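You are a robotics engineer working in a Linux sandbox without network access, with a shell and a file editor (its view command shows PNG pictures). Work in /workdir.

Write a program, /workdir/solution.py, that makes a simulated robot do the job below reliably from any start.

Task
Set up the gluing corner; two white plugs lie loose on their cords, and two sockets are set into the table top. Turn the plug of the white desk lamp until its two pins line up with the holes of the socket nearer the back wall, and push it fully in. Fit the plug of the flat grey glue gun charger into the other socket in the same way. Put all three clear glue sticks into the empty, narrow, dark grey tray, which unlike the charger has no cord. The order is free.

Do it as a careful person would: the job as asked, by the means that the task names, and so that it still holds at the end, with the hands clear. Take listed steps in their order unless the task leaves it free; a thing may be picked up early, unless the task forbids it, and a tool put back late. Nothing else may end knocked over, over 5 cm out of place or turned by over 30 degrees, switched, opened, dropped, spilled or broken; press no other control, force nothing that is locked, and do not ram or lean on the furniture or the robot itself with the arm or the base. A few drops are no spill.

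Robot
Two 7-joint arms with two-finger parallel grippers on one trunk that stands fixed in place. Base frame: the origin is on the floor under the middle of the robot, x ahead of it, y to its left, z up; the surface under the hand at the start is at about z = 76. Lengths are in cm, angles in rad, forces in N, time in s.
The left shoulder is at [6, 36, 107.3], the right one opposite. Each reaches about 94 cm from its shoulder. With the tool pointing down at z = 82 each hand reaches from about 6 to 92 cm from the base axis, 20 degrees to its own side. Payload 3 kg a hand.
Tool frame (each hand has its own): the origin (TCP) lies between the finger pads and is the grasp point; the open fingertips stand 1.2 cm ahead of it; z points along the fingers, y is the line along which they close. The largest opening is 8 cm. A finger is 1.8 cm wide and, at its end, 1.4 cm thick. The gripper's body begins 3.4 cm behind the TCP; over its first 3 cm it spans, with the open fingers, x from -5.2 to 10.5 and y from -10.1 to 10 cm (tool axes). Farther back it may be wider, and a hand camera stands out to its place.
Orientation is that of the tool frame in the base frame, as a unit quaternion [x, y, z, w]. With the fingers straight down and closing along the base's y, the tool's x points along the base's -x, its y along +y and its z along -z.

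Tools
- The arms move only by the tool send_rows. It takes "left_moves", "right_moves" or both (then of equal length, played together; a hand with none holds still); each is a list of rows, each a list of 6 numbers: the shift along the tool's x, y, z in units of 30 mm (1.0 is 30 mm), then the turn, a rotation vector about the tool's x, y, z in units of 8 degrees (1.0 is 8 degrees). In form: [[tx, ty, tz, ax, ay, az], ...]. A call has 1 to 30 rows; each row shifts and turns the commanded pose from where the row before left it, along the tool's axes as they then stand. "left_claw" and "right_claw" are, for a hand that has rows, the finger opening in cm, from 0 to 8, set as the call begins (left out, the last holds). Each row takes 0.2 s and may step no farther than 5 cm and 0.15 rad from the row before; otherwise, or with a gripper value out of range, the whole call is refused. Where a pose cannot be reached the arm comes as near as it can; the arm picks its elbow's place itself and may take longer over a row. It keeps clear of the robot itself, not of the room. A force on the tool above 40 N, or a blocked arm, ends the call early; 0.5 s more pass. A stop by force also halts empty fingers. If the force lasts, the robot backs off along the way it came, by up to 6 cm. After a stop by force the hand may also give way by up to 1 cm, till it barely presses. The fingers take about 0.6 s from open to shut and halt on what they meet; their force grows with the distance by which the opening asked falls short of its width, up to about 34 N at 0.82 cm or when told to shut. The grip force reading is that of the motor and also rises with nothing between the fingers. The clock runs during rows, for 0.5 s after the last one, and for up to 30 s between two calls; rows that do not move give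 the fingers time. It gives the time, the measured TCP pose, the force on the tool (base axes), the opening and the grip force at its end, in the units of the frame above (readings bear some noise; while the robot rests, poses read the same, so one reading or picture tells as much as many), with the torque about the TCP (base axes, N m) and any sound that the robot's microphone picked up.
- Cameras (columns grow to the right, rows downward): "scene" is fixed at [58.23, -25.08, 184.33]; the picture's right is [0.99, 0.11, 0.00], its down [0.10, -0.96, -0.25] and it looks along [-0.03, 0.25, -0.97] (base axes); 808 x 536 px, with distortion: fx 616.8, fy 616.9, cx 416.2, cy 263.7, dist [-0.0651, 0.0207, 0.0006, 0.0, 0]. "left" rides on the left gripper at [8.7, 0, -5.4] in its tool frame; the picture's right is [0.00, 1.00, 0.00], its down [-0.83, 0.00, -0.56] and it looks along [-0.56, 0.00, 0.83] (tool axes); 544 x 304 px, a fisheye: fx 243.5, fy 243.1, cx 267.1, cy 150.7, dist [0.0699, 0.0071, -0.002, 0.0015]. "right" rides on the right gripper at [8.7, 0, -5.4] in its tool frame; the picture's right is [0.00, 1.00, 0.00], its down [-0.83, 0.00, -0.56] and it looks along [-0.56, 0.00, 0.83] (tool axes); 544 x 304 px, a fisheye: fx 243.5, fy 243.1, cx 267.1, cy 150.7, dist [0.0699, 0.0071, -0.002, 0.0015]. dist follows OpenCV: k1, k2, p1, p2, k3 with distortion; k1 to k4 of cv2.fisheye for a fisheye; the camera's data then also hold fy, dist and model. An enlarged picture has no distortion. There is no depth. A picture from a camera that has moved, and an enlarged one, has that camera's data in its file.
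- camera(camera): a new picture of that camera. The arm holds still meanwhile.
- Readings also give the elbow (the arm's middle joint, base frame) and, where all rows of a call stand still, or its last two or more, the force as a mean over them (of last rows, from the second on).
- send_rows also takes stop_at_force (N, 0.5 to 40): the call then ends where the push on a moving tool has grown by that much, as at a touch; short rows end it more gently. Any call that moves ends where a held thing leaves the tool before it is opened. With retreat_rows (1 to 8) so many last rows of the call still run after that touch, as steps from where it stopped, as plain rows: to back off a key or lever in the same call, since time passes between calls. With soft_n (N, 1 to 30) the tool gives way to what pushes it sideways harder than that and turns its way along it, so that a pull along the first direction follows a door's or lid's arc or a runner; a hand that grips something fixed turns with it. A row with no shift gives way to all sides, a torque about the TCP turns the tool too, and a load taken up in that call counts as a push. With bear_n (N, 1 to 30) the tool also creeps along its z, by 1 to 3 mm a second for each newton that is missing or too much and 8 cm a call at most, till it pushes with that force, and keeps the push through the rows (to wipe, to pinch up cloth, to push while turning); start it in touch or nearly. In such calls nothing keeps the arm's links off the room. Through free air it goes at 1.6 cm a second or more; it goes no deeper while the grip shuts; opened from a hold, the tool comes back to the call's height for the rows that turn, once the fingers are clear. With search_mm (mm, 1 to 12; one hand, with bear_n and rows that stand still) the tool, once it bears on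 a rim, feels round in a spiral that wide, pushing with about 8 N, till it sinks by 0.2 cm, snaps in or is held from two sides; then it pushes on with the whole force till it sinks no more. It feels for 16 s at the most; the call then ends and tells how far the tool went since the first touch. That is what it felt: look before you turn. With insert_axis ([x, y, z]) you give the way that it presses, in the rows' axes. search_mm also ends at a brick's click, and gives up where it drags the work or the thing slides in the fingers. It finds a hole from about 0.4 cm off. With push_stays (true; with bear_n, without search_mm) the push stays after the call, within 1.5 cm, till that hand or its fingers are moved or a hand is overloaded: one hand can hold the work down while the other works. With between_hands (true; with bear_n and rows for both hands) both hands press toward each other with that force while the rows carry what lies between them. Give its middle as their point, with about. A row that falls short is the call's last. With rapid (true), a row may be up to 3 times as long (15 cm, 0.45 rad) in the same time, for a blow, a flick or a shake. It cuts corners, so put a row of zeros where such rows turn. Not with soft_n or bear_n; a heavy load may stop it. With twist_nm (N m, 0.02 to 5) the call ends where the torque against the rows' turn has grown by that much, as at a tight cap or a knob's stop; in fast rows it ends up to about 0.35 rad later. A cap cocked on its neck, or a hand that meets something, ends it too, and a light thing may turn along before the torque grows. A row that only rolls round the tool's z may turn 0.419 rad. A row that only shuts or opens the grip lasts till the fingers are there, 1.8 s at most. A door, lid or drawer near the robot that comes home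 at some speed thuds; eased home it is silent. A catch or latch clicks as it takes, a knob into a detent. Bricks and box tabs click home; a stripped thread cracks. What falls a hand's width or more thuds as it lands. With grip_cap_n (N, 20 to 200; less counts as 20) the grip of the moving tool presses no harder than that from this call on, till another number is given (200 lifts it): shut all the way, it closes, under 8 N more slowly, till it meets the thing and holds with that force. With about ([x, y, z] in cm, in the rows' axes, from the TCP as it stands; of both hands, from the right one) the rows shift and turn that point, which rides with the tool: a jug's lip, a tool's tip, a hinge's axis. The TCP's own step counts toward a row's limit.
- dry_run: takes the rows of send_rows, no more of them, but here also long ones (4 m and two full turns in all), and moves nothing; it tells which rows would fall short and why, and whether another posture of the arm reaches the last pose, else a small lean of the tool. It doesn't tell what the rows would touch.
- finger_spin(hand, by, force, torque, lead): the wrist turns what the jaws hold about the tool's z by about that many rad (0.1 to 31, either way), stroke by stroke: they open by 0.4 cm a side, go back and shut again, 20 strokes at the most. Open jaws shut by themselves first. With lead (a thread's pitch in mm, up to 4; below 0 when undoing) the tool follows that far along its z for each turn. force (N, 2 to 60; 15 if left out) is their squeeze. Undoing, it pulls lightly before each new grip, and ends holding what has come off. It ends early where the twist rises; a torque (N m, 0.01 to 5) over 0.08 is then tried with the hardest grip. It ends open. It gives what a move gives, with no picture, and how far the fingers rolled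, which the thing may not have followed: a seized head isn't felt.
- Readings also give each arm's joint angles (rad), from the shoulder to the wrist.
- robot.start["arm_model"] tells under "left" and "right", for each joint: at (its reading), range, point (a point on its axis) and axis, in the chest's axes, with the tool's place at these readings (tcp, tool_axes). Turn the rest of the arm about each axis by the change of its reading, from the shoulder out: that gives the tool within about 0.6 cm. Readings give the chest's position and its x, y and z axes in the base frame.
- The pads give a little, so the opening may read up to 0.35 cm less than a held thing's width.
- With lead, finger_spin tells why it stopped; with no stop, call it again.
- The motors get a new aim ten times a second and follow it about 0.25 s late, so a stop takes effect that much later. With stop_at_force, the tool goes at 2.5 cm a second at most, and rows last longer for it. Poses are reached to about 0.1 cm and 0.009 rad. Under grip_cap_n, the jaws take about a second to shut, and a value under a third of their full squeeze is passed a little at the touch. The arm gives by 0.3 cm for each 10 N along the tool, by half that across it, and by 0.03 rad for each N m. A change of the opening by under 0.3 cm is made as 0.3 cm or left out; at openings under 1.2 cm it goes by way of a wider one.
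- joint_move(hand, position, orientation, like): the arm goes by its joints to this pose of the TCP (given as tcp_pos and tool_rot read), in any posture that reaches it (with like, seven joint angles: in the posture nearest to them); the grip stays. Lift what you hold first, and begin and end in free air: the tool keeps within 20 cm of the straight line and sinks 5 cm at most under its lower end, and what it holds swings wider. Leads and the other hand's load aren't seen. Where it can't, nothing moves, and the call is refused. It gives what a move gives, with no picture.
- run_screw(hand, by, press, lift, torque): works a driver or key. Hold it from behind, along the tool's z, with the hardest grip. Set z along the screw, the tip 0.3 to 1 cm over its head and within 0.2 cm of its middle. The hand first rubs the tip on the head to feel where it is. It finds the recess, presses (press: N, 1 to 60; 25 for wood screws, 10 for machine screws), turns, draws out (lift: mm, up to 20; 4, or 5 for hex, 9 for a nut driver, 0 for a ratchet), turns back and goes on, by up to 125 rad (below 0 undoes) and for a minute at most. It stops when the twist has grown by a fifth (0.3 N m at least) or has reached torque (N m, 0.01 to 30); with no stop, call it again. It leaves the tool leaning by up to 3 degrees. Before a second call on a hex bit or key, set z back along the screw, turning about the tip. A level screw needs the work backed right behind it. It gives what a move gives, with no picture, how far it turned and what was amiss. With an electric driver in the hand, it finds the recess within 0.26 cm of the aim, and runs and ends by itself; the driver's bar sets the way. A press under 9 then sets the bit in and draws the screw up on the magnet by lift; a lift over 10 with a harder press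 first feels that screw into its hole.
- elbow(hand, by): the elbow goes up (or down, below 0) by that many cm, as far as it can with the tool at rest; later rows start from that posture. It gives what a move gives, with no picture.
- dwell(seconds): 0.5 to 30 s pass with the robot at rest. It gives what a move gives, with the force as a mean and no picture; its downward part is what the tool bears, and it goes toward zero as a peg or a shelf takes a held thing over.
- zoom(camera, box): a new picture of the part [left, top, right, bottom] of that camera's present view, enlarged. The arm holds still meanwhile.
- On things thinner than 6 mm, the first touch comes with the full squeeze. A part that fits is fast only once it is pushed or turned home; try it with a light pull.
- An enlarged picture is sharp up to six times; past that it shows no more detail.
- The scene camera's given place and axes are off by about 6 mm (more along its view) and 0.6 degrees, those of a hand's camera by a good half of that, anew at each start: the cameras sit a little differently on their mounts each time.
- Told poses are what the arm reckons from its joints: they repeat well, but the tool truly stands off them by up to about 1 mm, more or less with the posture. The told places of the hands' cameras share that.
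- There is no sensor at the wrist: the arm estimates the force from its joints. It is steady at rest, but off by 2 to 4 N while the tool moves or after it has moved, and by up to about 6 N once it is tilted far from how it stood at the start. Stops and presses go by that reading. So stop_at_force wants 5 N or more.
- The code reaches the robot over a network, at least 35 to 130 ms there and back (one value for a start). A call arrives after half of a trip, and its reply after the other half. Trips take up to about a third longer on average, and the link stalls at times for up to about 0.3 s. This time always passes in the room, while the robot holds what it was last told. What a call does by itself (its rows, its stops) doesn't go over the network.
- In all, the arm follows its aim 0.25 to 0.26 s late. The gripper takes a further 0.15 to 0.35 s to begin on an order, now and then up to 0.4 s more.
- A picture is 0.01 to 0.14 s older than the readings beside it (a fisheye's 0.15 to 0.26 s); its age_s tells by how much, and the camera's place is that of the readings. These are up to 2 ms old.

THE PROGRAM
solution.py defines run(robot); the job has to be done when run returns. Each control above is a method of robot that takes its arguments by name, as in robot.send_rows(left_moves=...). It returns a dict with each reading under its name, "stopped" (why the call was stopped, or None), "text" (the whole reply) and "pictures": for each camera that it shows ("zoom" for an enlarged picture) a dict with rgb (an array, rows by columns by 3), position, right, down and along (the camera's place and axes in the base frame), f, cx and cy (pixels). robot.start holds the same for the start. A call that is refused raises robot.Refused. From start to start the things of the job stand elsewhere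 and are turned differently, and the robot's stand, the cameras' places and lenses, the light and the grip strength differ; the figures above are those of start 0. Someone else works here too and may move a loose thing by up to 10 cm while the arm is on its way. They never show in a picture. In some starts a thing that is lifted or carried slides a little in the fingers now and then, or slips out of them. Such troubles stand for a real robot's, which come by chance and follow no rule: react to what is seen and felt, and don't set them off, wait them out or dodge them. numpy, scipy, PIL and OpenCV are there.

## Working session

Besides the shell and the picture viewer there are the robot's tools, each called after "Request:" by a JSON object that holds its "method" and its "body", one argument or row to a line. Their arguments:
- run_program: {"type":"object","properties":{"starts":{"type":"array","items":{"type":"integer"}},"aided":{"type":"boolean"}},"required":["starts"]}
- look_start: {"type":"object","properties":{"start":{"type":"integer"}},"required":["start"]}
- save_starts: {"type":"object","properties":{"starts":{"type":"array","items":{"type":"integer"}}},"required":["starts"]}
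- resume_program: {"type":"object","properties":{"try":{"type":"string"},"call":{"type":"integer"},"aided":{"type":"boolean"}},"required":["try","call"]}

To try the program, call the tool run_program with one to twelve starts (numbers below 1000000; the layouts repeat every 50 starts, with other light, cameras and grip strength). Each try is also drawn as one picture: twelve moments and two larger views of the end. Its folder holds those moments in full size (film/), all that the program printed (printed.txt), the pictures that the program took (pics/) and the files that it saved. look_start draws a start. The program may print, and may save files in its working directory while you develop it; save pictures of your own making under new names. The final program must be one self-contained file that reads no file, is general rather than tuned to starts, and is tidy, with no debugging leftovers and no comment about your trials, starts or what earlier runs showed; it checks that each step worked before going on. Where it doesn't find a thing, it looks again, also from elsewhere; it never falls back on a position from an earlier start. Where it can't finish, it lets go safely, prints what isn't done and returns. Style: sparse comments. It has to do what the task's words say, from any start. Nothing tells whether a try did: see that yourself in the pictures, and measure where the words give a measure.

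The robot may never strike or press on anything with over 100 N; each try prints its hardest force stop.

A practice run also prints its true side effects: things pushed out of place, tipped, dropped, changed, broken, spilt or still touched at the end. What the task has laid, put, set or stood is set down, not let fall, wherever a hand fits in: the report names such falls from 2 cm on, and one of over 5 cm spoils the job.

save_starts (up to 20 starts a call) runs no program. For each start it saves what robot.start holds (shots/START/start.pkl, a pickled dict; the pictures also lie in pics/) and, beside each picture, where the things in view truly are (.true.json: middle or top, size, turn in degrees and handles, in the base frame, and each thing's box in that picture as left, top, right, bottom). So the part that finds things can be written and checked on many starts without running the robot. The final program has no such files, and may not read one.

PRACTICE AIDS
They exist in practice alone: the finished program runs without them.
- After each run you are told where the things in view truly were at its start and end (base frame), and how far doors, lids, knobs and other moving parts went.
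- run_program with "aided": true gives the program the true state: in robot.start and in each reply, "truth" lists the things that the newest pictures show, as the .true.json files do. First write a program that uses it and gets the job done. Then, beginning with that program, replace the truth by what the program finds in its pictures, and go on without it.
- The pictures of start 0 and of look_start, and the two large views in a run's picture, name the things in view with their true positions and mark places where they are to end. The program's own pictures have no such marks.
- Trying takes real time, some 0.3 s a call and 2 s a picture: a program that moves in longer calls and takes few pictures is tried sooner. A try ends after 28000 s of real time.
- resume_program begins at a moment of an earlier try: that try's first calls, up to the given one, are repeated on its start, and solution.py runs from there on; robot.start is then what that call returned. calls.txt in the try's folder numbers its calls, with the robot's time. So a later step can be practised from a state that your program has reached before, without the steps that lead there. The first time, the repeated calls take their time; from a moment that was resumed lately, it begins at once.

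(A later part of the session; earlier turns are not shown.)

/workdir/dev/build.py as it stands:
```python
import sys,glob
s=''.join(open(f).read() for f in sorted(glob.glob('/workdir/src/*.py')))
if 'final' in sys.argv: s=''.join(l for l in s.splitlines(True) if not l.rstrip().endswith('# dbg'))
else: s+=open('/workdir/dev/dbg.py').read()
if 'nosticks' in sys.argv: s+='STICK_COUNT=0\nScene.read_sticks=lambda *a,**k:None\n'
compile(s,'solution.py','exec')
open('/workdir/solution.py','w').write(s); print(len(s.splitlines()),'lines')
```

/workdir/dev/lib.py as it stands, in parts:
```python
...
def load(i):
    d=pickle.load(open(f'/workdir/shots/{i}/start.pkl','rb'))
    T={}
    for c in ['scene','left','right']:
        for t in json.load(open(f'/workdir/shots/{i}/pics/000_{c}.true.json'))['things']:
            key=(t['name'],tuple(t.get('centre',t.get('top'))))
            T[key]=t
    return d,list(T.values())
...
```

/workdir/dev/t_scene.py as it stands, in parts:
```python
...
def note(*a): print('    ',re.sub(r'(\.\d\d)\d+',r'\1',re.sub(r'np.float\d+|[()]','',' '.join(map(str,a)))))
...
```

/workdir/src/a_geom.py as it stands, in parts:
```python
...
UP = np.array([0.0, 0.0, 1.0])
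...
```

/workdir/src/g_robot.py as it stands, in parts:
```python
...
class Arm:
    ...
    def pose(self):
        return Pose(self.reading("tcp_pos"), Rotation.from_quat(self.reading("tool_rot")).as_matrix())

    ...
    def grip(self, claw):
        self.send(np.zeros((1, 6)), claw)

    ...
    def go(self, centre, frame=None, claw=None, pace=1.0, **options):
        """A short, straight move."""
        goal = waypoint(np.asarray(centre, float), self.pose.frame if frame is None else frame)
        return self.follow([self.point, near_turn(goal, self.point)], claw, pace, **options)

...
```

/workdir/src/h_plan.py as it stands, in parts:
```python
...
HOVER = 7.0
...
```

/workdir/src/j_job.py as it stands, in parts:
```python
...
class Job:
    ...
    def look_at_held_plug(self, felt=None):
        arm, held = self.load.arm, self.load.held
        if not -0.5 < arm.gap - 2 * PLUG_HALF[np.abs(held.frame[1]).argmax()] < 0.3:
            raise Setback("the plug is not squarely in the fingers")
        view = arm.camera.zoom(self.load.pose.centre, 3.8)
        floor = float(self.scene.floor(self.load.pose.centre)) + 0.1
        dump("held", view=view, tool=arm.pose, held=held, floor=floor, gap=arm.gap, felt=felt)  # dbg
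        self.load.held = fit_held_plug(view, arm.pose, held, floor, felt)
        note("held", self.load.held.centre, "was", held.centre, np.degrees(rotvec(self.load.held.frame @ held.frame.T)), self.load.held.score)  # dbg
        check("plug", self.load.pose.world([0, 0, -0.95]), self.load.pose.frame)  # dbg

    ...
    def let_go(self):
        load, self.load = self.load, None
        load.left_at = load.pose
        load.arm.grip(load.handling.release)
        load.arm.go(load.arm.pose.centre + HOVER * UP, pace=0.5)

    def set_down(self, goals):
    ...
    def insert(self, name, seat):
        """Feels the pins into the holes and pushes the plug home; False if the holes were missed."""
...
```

View /workdir/dev/a.png

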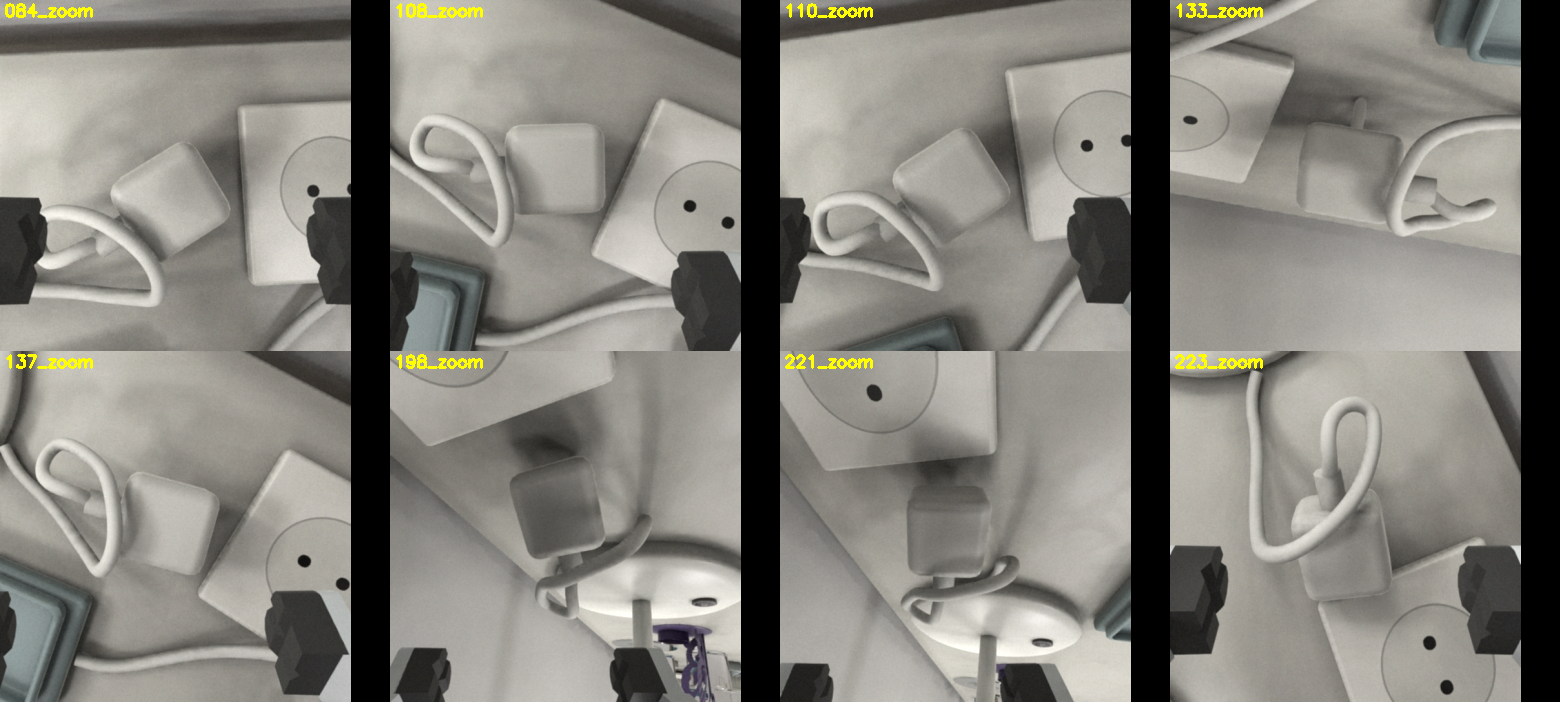

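```bash
cd /workdir && cp -r src dev/src_bak_052 && python3 - <<'E'
import sys; sys.path.insert(0,'dev'); from ed import *
sub(J,"""        load.arm.grip(load.handling.release)
        load.arm.go(load.arm.pose.centre + HOVER * UP, pace=0.5)
""","""        note("let go", load.arm.gap)  # dbg
        load.arm.grip(np.clip(load.arm.gap * 1.25, load.handling.release, 8.0))
        load.arm.go(load.arm.pose.centre + HOVER * UP, pace=0.5)
""")
sub(J,"""        if not -0.5 < arm.gap - 2""","""        note("gap", arm.gap)  # dbg
        if not -0.5 < arm.gap - 2""")
E
python3 dev/build.py && cat src/i_scene.py
```

```text
2691 lines
# ---------------------------------------------------------------- the scene

PLUGS = ("lamp", "charger")
OTHER = dict(zip(PLUGS, PLUGS[::-1]))
CABINET_Z = TABLE_Z + 12


class Survey(list):
    """Pictures from one camera, to which a closer one is added where they show a place badly."""

    def __init__(self, camera, views):
        super().__init__(views)
        self.camera = camera

    def showing(self, point, radius, detail=0.1):
        def margin(view):
            px = view.project(point)
            return min(np.minimum(px, view.size - px).min() * view.pixel(point), radius)
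        view = max(self, key=lambda view: margin(view) - 20 * view.pixel(point))
        if margin(view) < min(radius, margin(self[0]) - 1) or view.pixel(point) > detail:
            if margin(self[0]) > 0 and self.camera:
                view = self.camera.zoom(point, radius)
                self.append(view)
        return view


def flat_gap(pose, half, points):
    """Level distance of points from a thing's footprint."""
    return box_distance(((points - pose.centre) @ yawed(pose.yaw))[..., :2], half[:2])


Ending = collections.namedtuple("Ending", "seat cost start turn via")


def apart(thing, others):
    return all(norm((thing.centre - other.centre)[:2]) > 2.5 for other in others)


def lead(name, device, view):
    """Where a cord is seen to leave its device, and which way."""
    outlet = device.world(OUTLET[name])
    return view.at_height(outlet, CORD_Z), outlet - device.centre


def snag(seat, lines):
    """The cost of cords that run close by a seated plug or under it, the more the farther forward."""
    x, y, _ = np.moveaxis(seat.local(lines), -1, 0)
    forward = np.minimum(y, 5 - y) + 2.3 - 4 * np.maximum(np.abs(x) - PLUG_HALF[0], 0)
    return 20 * np.clip(1 - flat_gap(seat, PLUG_HALF, lines).min(1) / 2, 0, 1) ** 2 + 3 * forward.max(1, initial=0)


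def best_of(things, least):
    return max((thing for thing in things if thing.score > least), key=lambda thing: thing.score, default=None)


class Scene:
    """What is known of the table: its frame lies at the far socket, x toward the wall."""

    def __init__(self, table):
        self.place(table)
        self.tray = None
        self.devices, self.plugs, self.cords, self.sticks = {}, {}, {}, []
        self.homes, self.mirages, self.jams = {}, [], []
        self.unlit, self.told_apart = None, False

    def place(self, table):
        self.table = table
        self.sockets = {"lamp": table, "charger": Pose(table.world([-SOCKET_SPACING, 0, 0]), table.frame)}

    def seated(self, name):
        return name in self.homes and self.plugs.get(name) is self.homes[name]

    def moved(self, name, plug):
        """Notes where a hand left a plug; the light charger follows its cord and has to be found anew."""
        self.plugs[name] = self.homes.get(name, plug)
        if name == "charger":
            self.devices.pop(name, None)

    def area(self):
        """Points spread over the part of the table where the work lies."""
        u, v = np.meshgrid(np.arange(-76, 9, 2.0), np.arange(-12, 63, 2.0))
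        return self.table.world(np.stack([u, v, 0 * u], -1)[(u < -24) | (v < 35)])

    def on_table(self, points, margin):
        u, v, _ = np.moveaxis(self.table.local(points), -1, 0)
        return (u > -72 - margin) & (u < 7.5 + margin) & (v > -8 - margin) & ((u < -22) | (v < 35))

    def outlet(self, name):
        return self.devices[name].world(OUTLET[name]) if name in self.devices else None

    def charger_gap(self, points):
        return flat_gap(self.devices["charger"], CHARGER_HALF, points).min() if "charger" in self.devices else np.inf

    def cord_gap(self, name, points, stages=1):
        """Level distance of points from a cord and its plug, taken at so many stages of the way to the socket."""
        if name not in self.plugs:
            return np.full(points.shape[:-1], np.inf)
        line = np.concatenate([np.linspace(self.plugs[name].centre, self.sockets[name].centre, stages), self.cords[name]])
        return cKDTree(line[:, :2]).query(points[..., :2])[0]

    def tangled(self, name):
        return self.cord_gap(OTHER[name], np.array([self.plugs[name].centre, *self.cords[name]])).min() < 1

    def blocks(self, *without):
        table = self.table
        blocks = [Block(table, (8.5, -100, -5), (30, 100, 100)),
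                  Block(table, (-37, -100, -50), (10, -14.5, 12)),
                  Block(table, (-9, -50, 0), (9, -19, 40)),
                  Block(table, (-16, 37, -1), (8, 75, 13)),
                  Block(table, (-59.4, 59, -1), (-53.7, 72, 12.2)),
                  Block(table, (-58.4, 55.6, 6.5), (-54.7, 60, 12.2), 1.5)]
        blocks += [Block(socket, (-4.2, -4.2, -1), (4.2, 4.2, 0)) for socket in self.sockets.values()]
        if "lamp" in self.devices:
            lamp = self.devices["lamp"]
            blocks += [Block(lamp, (-8, -8, 0), (8, 8, 3.0), 8), Block(lamp, (-1.6, -1.6, 0), (1.6, 1.6, 42), 1.6),
                       Block(lamp, (-3, -32, 33), (12, 3, 45))]
        if "charger" in self.devices and "charger" not in without:
            blocks.append(Block(self.devices["charger"], -CHARGER_HALF, CHARGER_HALF + [0, 0, 0.3]))
        if self.tray and "tray" not in without:
            blocks.append(Block(self.tray, -TRAY_HALF, TRAY_HALF))
        return blocks + [Block(plug, (-1.8, -2.8, -3), PLUG_HALF, 0.5) for name, plug in self.plugs.items()
                         if name + " plug" not in without]

    def floor(self, points):
        """The height of what a plug would stand on at these places."""
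        plates = np.min([flat_gap(socket, PLATE_HALF, points) for socket in self.sockets.values()], 0)
        return np.where(plates < 0, PLATE_Z, TABLE_Z)

    def doubt(self, thing):
        """How often a closer look has shown nothing at this thing's place."""
        return sum(norm((thing.centre - place)[:2]) < 2.5 for place in self.mirages)

    def vacant(self, blocks, point, radius):
        point = np.r_[point[:2], TABLE_Z + 0.5]
        return self.on_table(point, -radius) and min(block.distance(point) for block in blocks) > radius

    def read_boxes(self, views):
        """Finds the tray and the charger; one that is hidden now keeps its last place."""
        top = table_view(views, self.table, TABLE_Z + 1, 0.2)
        trays, chargers = [], []
        for box in box_candidates(top, self.on_table(top.grid(), 2))[:4]:
            view = views.showing(box.centre, 8)
            trays.append(fit_tray(view, box, (1, 1)))
            chargers.append(fit_charger(view, box))
            trays[-1].score += box.score + 0.5 * box.dark - 1.5 * max(chargers[-1].score - 0.4, 0)
            chargers[-1].score += box.score
        note("boxes", [t.score for t in trays], [c.score for c in chargers])  # dbg
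        self.tray = best_of(trays, 1.3) or self.tray
        charger = best_of([box for box in chargers if not self.tray or norm(box.centre - self.tray.centre) > 6], 0.95)
        if charger:
            self.devices["charger"] = charger

    def read_lamp(self, views):
        lamps = []
        for floor, across in ((TABLE_Z, (-14, 45)), (CABINET_Z, (-45, -10))):
            lamps += lamp_candidates(table_view(views, self.table, floor + 2, 0.2, (-50, 9), across))
        note("lamps", [(self.table.local(l.centre).round(1).tolist(), round(np.degrees(bearing(self.table.frame.T @ l.frame[:, 0]))), l.score) for l in lamps])  # dbg
        lamp, known = best_of(lamps, 0.62), self.devices.get("lamp")
        if lamp and not (known and norm(lamp.centre - known.centre) < 0.5):
            self.devices["lamp"] = lamp

    def glow(self, view):
        """How much brighter the table has become under the lamp's head; not a number if that is out of sight."""
        u, v = np.meshgrid(np.arange(-70, 8, 2.0), np.arange(-8, 90, 2.0))
        points = self.table.world(np.stack([u, v, 0 * u], -1))
        points = points[view.shows(points)]
        share = (1 + (norm(points - self.devices["lamp"].world([5, -25, 0])) / 35) ** 2) ** -2
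        change = sample(view.log_grey(2) - self.unlit.log_grey(2), view.project(points))
        near, far = share >= np.percentile(share, 88), share <= np.median(share)
        expected, seen = (np.median(values[near]) - np.median(values[far]) for values in (share, change))
        return seen / expected if expected > 0.08 else np.nan

    def read_light(self, view):
        """The lamp shines once its plug is in a socket, which shows whether the first plug was rightly named."""
        self.unlit = self.unlit or view
        if len(self.homes) != 1 or self.told_apart or "lamp" not in self.devices:
            return
        glow, self.told_apart = self.glow(view), True
        note("glow", glow)  # dbg
        loose = "lamp" not in self.plugs or norm((self.plugs["lamp"].centre - self.table.centre)[:2]) > 2
        if glow < 0.08 if "lamp" in self.homes else glow > 0.25 and loose:
            note("SETBACK swapped")  # dbg
            self.plugs = {OTHER[name]: plug for name, plug in self.plugs.items()}
            self.homes.clear()

    def plugs_in(self, views):
        """What looks like a plug in these pictures; a seated one is given its seat's pose."""
        for name, socket in self.sockets.items():
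            if name in self.homes and views[0].shows(socket.centre, 20):
                if fit_plugged(views.showing(socket.centre, 5), socket).score < 0.22:
                    del self.homes[name]
        found = list(self.homes.values())
        found += [plug for plug in self.plugs.values() if plug not in found and not views[0].shows(plug.centre)]
        top, fits = table_view(views, self.table, TABLE_Z + 3.3, 0.12, (-62, 9), (-14, 38)), []
        guesses = plug_candidates(top, self.on_table(top.grid(), 3))
        for guess in guesses + [Pose(plug.centre, plug.frame, 0.55) for plug in self.plugs.values()]:
            if apart(guess, found + [plug for plug in fits if plug.score > 0.75]):
                plug = fit_plug(views.showing(guess.centre, 4), guess.centre, 0.8, self)
                if plug.score > 0.25:
                    fits.append(Pose(plug.centre, plug.frame, plug.score + 0.5 * guess.score - 0.15 * self.doubt(plug)))
        for plug in sorted(fits, key=lambda plug: -plug.score):
            if apart(plug, found) and (len(found) < 2 or plug.score > found[1].score - 0.15):
                found.append(plug)
        return found

    def tracer(self, views, plugs, taken=()):
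        """A function that follows cords through these pictures, shunning the points that another cord has taken."""
        top = table_view(views, self.table, CORD_Z, 0.08, (-66, 9), (-14, 40))
        grid, maps = top.grid(), cord_maps(top)
        covered = ~(self.on_table(grid, -0.5) & top.seen)
        if "charger" in self.devices:
            covered |= flat_gap(self.devices["charger"], CHARGER_HALF, grid) < 0.4
        for plug in plugs:
            covered |= flat_gap(plug, PLUG_HALF, views[0].at_height(grid, plug.centre[2])) < 0.6
        if len(taken):
            maps[:, cKDTree(taken).query(grid, distance_upper_bound=1)[0] < 0.4] *= 0.2
        return functools.partial(trace_cord, top, maps, covered)

    def caught_strand(self, name, plug, views):
        """The part of a cord that comes out from under its own plug."""
        rim, ways = rectangle(PLUG_HALF + 0.5, 0.3)
        front = rim[:, 1] > -PLUG_HALF[1]
        steps = self.tracer(views, [plug])(plug.world(rim[front]), ways[front] @ plug.frame.T, 15)
        return cord_to(steps, self.outlet(name), 8, 15)[1]

    def cord_path(self, name, steps, view):
        outlet, length = self.outlet(name), CORD_LENGTH[name]
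        if outlet is None:
            return -10.0, np.zeros((0, 3))
        return cord_to(steps, view.at_height(outlet, CORD_Z), length - 1.5, length)

    def read_plugs(self, views):
        """Finds the plugs and tells them apart by following their cords."""
        found = self.plugs_in(views)
        trace = self.tracer(views, found)
        if "charger" in self.devices:
            ways = [self.devices["charger"].carrying(Pose([0, 0, 0], yawed(turn))) for turn in (0, np.pi)]
            front, back = (trace(*lead("charger", way, views[0]), 4)[-1][2].max() for way in ways)
            self.devices["charger"] = ways[int(back > front + 1.5)]
        options = {name: [(-21.0, None, None)] for name in PLUGS}
        for plug in found:
            steps = trace(plug.world(SLEEVE_END), -plug.frame[:, 1], 25)
            for name in PLUGS:
                score, path = self.cord_path(name, steps, views[0])
                score = max(score, -15) + 35 * (min(plug.score, 0.9) - 0.82) - 5 * max(self.drag(name, plug) - 5, 0)
                if plug is self.homes.get(name):
                    score = 100.0
                elif name in self.plugs:
                    strayed = norm((plug.centre - self.plugs[name].centre)[:2])
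                    score += (20 if self.told_apart else 5) * max(1 - strayed / 10, 0) / (1 + self.doubt(plug))
                options[name].append((score, plug, path))
        note("plugs", [(self.table.local(p.centre)[:2].round().tolist(), round(p.score, 2), round(a[0], 1), round(b[0], 1), len(a[2]) / 2, len(b[2]) / 2) for p, a, b in zip(found, options["lamp"][1:], options["charger"][1:])])  # dbg
        pair = max((pair for pair in itertools.product(*options.values())
                    if pair[0][1] is None or pair[0][1] is not pair[1][1]), key=lambda pair: pair[0][0] + pair[1][0])
        self.plugs, self.cords = {}, {}
        for (_, plug, path), name in sorted(zip(pair, PLUGS), key=lambda choice: -choice[0][0]):
            if plug and self.cords:
                steps = self.tracer(views, found, *self.cords.values())(plug.world(SLEEVE_END), -plug.frame[:, 1], 25)
                _, path = self.cord_path(name, steps, views[0])
            if plug:
                self.plugs[name], self.cords[name] = plug, path

    def cord(self, name):
        """The model of a plug's cord; where its device is unknown, the cord is taken to run straight."""
        plug = self.plugs[name]
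        device = self.devices.get(name) or Pose(plug.world([0, -CORD_LENGTH[name] - 8, 0]), plug.frame @ yawed(np.pi / 2))
        return Cord(name, plug, self.cords[name], device, FRICTION[name] + 0.05 * self.tangled(name))

    def upset(self, name, cord, trail):
        """The cost of where a cord drags or pushes its device on these ways."""
        joints = cord.joints(trail)
        device = joints[:, :, -1]
        moved = norm(device - device[0]).max(0)
        if name not in self.devices or name == "lamp":
            return (name in self.devices) * 3 * np.maximum(moved - 0.5, 0)
        discs = device[:, :, None] + (joints[:, :, -2] - device)[:, :, None] * np.array([[-0.45], [0], [0.45]])
        sink = lambda gaps, room: np.maximum(room - gaps.min(-1), 0)
        cost = 0.12 * moved
        for block in self.blocks(name, name + " plug"):
            depth = sink(block.distance(discs), CHARGER_HALF[1])
            cost += 2.5 * (depth.max(0) - depth[0])
        inset = self.table.local(device)[..., 1] + 8
        cost += 1.2 * np.maximum(min(inset[0, 0], 11) - inset.min(0), 0) + 20 * (inset.min(0) < 4)
        wanted = [(self.sockets[name].centre, 2.5)]
        if not self.seated("lamp") and "lamp" in self.plugs:
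            swept = sink(norm((joints[:, :, -8:-1] - self.plugs["lamp"].centre)[..., :2]), 4.5)
            cost += 4 * (swept.max(0) - swept[0])
            wanted += [(self.sockets["lamp"].centre, 2.5), (self.plugs["lamp"].centre, 1.0)]
            wanted += [(point, 0.15) for point in self.cords["lamp"][::6]]
        return cost + sum(weight * sink(norm((discs[-1] - place)[..., :2]), 8) for place, weight in wanted)

    def clutter(self, name, cord, trail, seat):
        """The cost of where a cord comes to lie on these ways to a seat."""
        joints, other = cord.joints(trail[-1]), OTHER[name]
        line = np.concatenate(np.linspace(joints[:, 2:-2], joints[:, 3:-1], 3, endpoint=False), 1)
        costs = 1.5 * cord.strain(trail[-1]) + snag(seat, line) + 8 * np.maximum(np.abs(cord.winding(trail)) - 2.8, 0)
        for jammed, device in self.jams:
            if norm(jammed.world(SLEEVE_END) - seat.world(SLEEVE_END)) < 3:
                costs += 25 * np.clip(1.2 - norm((joints[:, -1] - device)[:, :2]) / 15, 0.2, 1)
        if self.seated(other):
            return costs + 15 * (self.tangled(name) and seat.local(self.sockets[other].centre)[1] > 0)
        costs += 3 * np.clip(1 - flat_gap(self.sockets[other], PLUG_HALF, line).min(1) / 2, 0, 1) ** 2
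        return costs + 15 * np.clip(1 - self.cord_gap(other, line, 20).min(1) / 4, 0, 1)

    def hops(self, name, cord, trail):
        """The extra height that takes the charger's cord over the lamp's plug, where it has to pass that."""
        if name == "lamp" or "lamp" not in self.plugs:
            return np.zeros(trail.shape[1])
        gaps = norm((cord.joints(trail) - self.plugs["lamp"].centre)[..., :2]).min(2)
        return 7.5 * self.tangled(name) * (gaps.min(0) < np.minimum(gaps[0] - 1, 2))

    def endings(self, name, shoulder):
        """The ways to seat a plug, straight or by a detour, rated by where its cord and its device come to lie."""
        plug, socket, cord = self.plugs[name], self.sockets[name], self.cord(name)
        blocks, endings = self.blocks(name + " plug", "charger"), []
        places = [socket.world(far * heading(k * np.pi / 6)) for far in (7, 13, 19, 25) for k in range(12)]
        places = [place for place in places if self.vacant(blocks, place, 3.5) and norm((place - shoulder)[:2]) < 81]
        places.insert(0, (plug.centre + socket.centre) / 2)
        vias = [(x, y, ahead) for ahead in (0, -1, 1, -2, 2) for x, y, _ in places]
        vias = np.array(vias if name == "charger" else vias[:1])
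        globals()["DEBUG"] = cord, [], []  # dbg
        for quarter in (np.pi / 2, -np.pi / 2):
            for way in goals_at(plug, Pose(socket.world(SEATED), socket.frame @ yawed(quarter))):
                legs = vias - [*plug.centre[:2], -way.turn / 2], [*socket.centre[:2], way.turn / 2] - vias
                trail = cord.carry(*legs)
                swing = np.ptp(np.broadcast_arrays(0, legs[0][:, 2], way.turn), axis=0)
                detour = sum(norm(leg[:, :2]) for leg in legs) - norm(sum(legs)[:, :2])
                costs = self.upset(name, cord, trail) + self.clutter(name, cord, trail, way) + np.abs(vias[:, 2])
                costs += 0.05 * swing ** 2 + 6 * np.maximum(swing - 3.5, 0) + 0.1 * detour + 2 * (detour > 0.01)
                courses = np.c_[np.r_[[DIRECT[:3]], vias[1:]], self.hops(name, cord, trail)]
                DEBUG[1].append(trail), DEBUG[2].append(costs)  # dbg
                note("ending", round(np.degrees(way.turn)), costs[0], costs.min(), self.table.local(vias[costs.argmin()])[:2], courses[costs.argmin(), 2:]) if costs.min() < 40 else 0  # dbg
                endings += [Ending(Pose(way.centre, way.frame, 1.0), costs[k], plug, way.turn, courses[k])
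                            for k in {0, costs[:len(places)].argmin(), costs.argmin()}]
        least = min(ending.cost for ending in endings)
        return [ending._replace(cost=ending.cost - least) for ending in endings if ending.cost < least + 35]

    def drag(self, name, plug):
        """How far the cord would have to drag its device for the plug to stand at this pose."""
        outlet = self.outlet(name)
        return 0.0 if outlet is None else max(norm(plug.world([0, -5.3, 0]) - outlet) + 2.5 - CORD_LENGTH[name], 0)

    def bare(self, points):
        """Where nothing known lies on the table."""
        free = self.on_table(points, 1.0)
        things = [(self.tray, TRAY_HALF), (self.devices.get("charger"), CHARGER_HALF)]
        things += [(plug, PLUG_HALF + 1) for plug in self.plugs.values()]
        things += [(socket, PLATE_HALF) for socket in self.sockets.values()]
        for thing, half in things:
            if thing:
                free &= flat_gap(thing, half, points) > 0.7
        if "lamp" in self.devices:
            free &= norm((points - self.devices["lamp"].centre)[..., :2]) > 9.5
        cords = np.concatenate([np.zeros((1, 3)), *self.cords.values()])
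        return free & (cKDTree(cords[:, :2]).query(points[..., :2], distance_upper_bound=2)[0] > 1.2)

    def sticks_in(self, top, views, count, known=()):
        """Likely sticks lying in a top view, the surest first."""
        sticks = []
        for guess in (*known, *stick_candidates(top, self.bare(top.grid()), np.radians(np.arange(0, 180, 2.5)), count)):
            stick = fit_stick(views.showing(guess.centre, 7), guess)
            line = stick.world(np.outer(np.arange(-4, 5), [1, 0, 0]))
            stick.score *= min(guess.score / 0.55, 1) * min(self.bare(line).mean() + 0.35, 1) * 0.7 ** self.doubt(stick)
            if any(box and flat_gap(box, TRAY_HALF, line).max() < 2.4 for box in (self.tray, self.devices.get("charger"))):
                stick.score *= 0.5
            sticks.append(stick)
        note("sticks", [(self.table.local(s.centre)[:2].round(1).tolist(), round(float(s.score), 2)) for s in sticks])  # dbg
        return sorted((stick for stick in sticks if stick.score > 0.45), key=lambda stick: -stick.score)

    def read_sticks(self, views, least):
        top = table_view(views, self.table, TABLE_Z + STICK_RADIUS, 0.1, (-76, -24), (-12, 64))
        self.sticks = [stick for stick in self.sticks_in(top, views, 8) if stick.score > least]
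```

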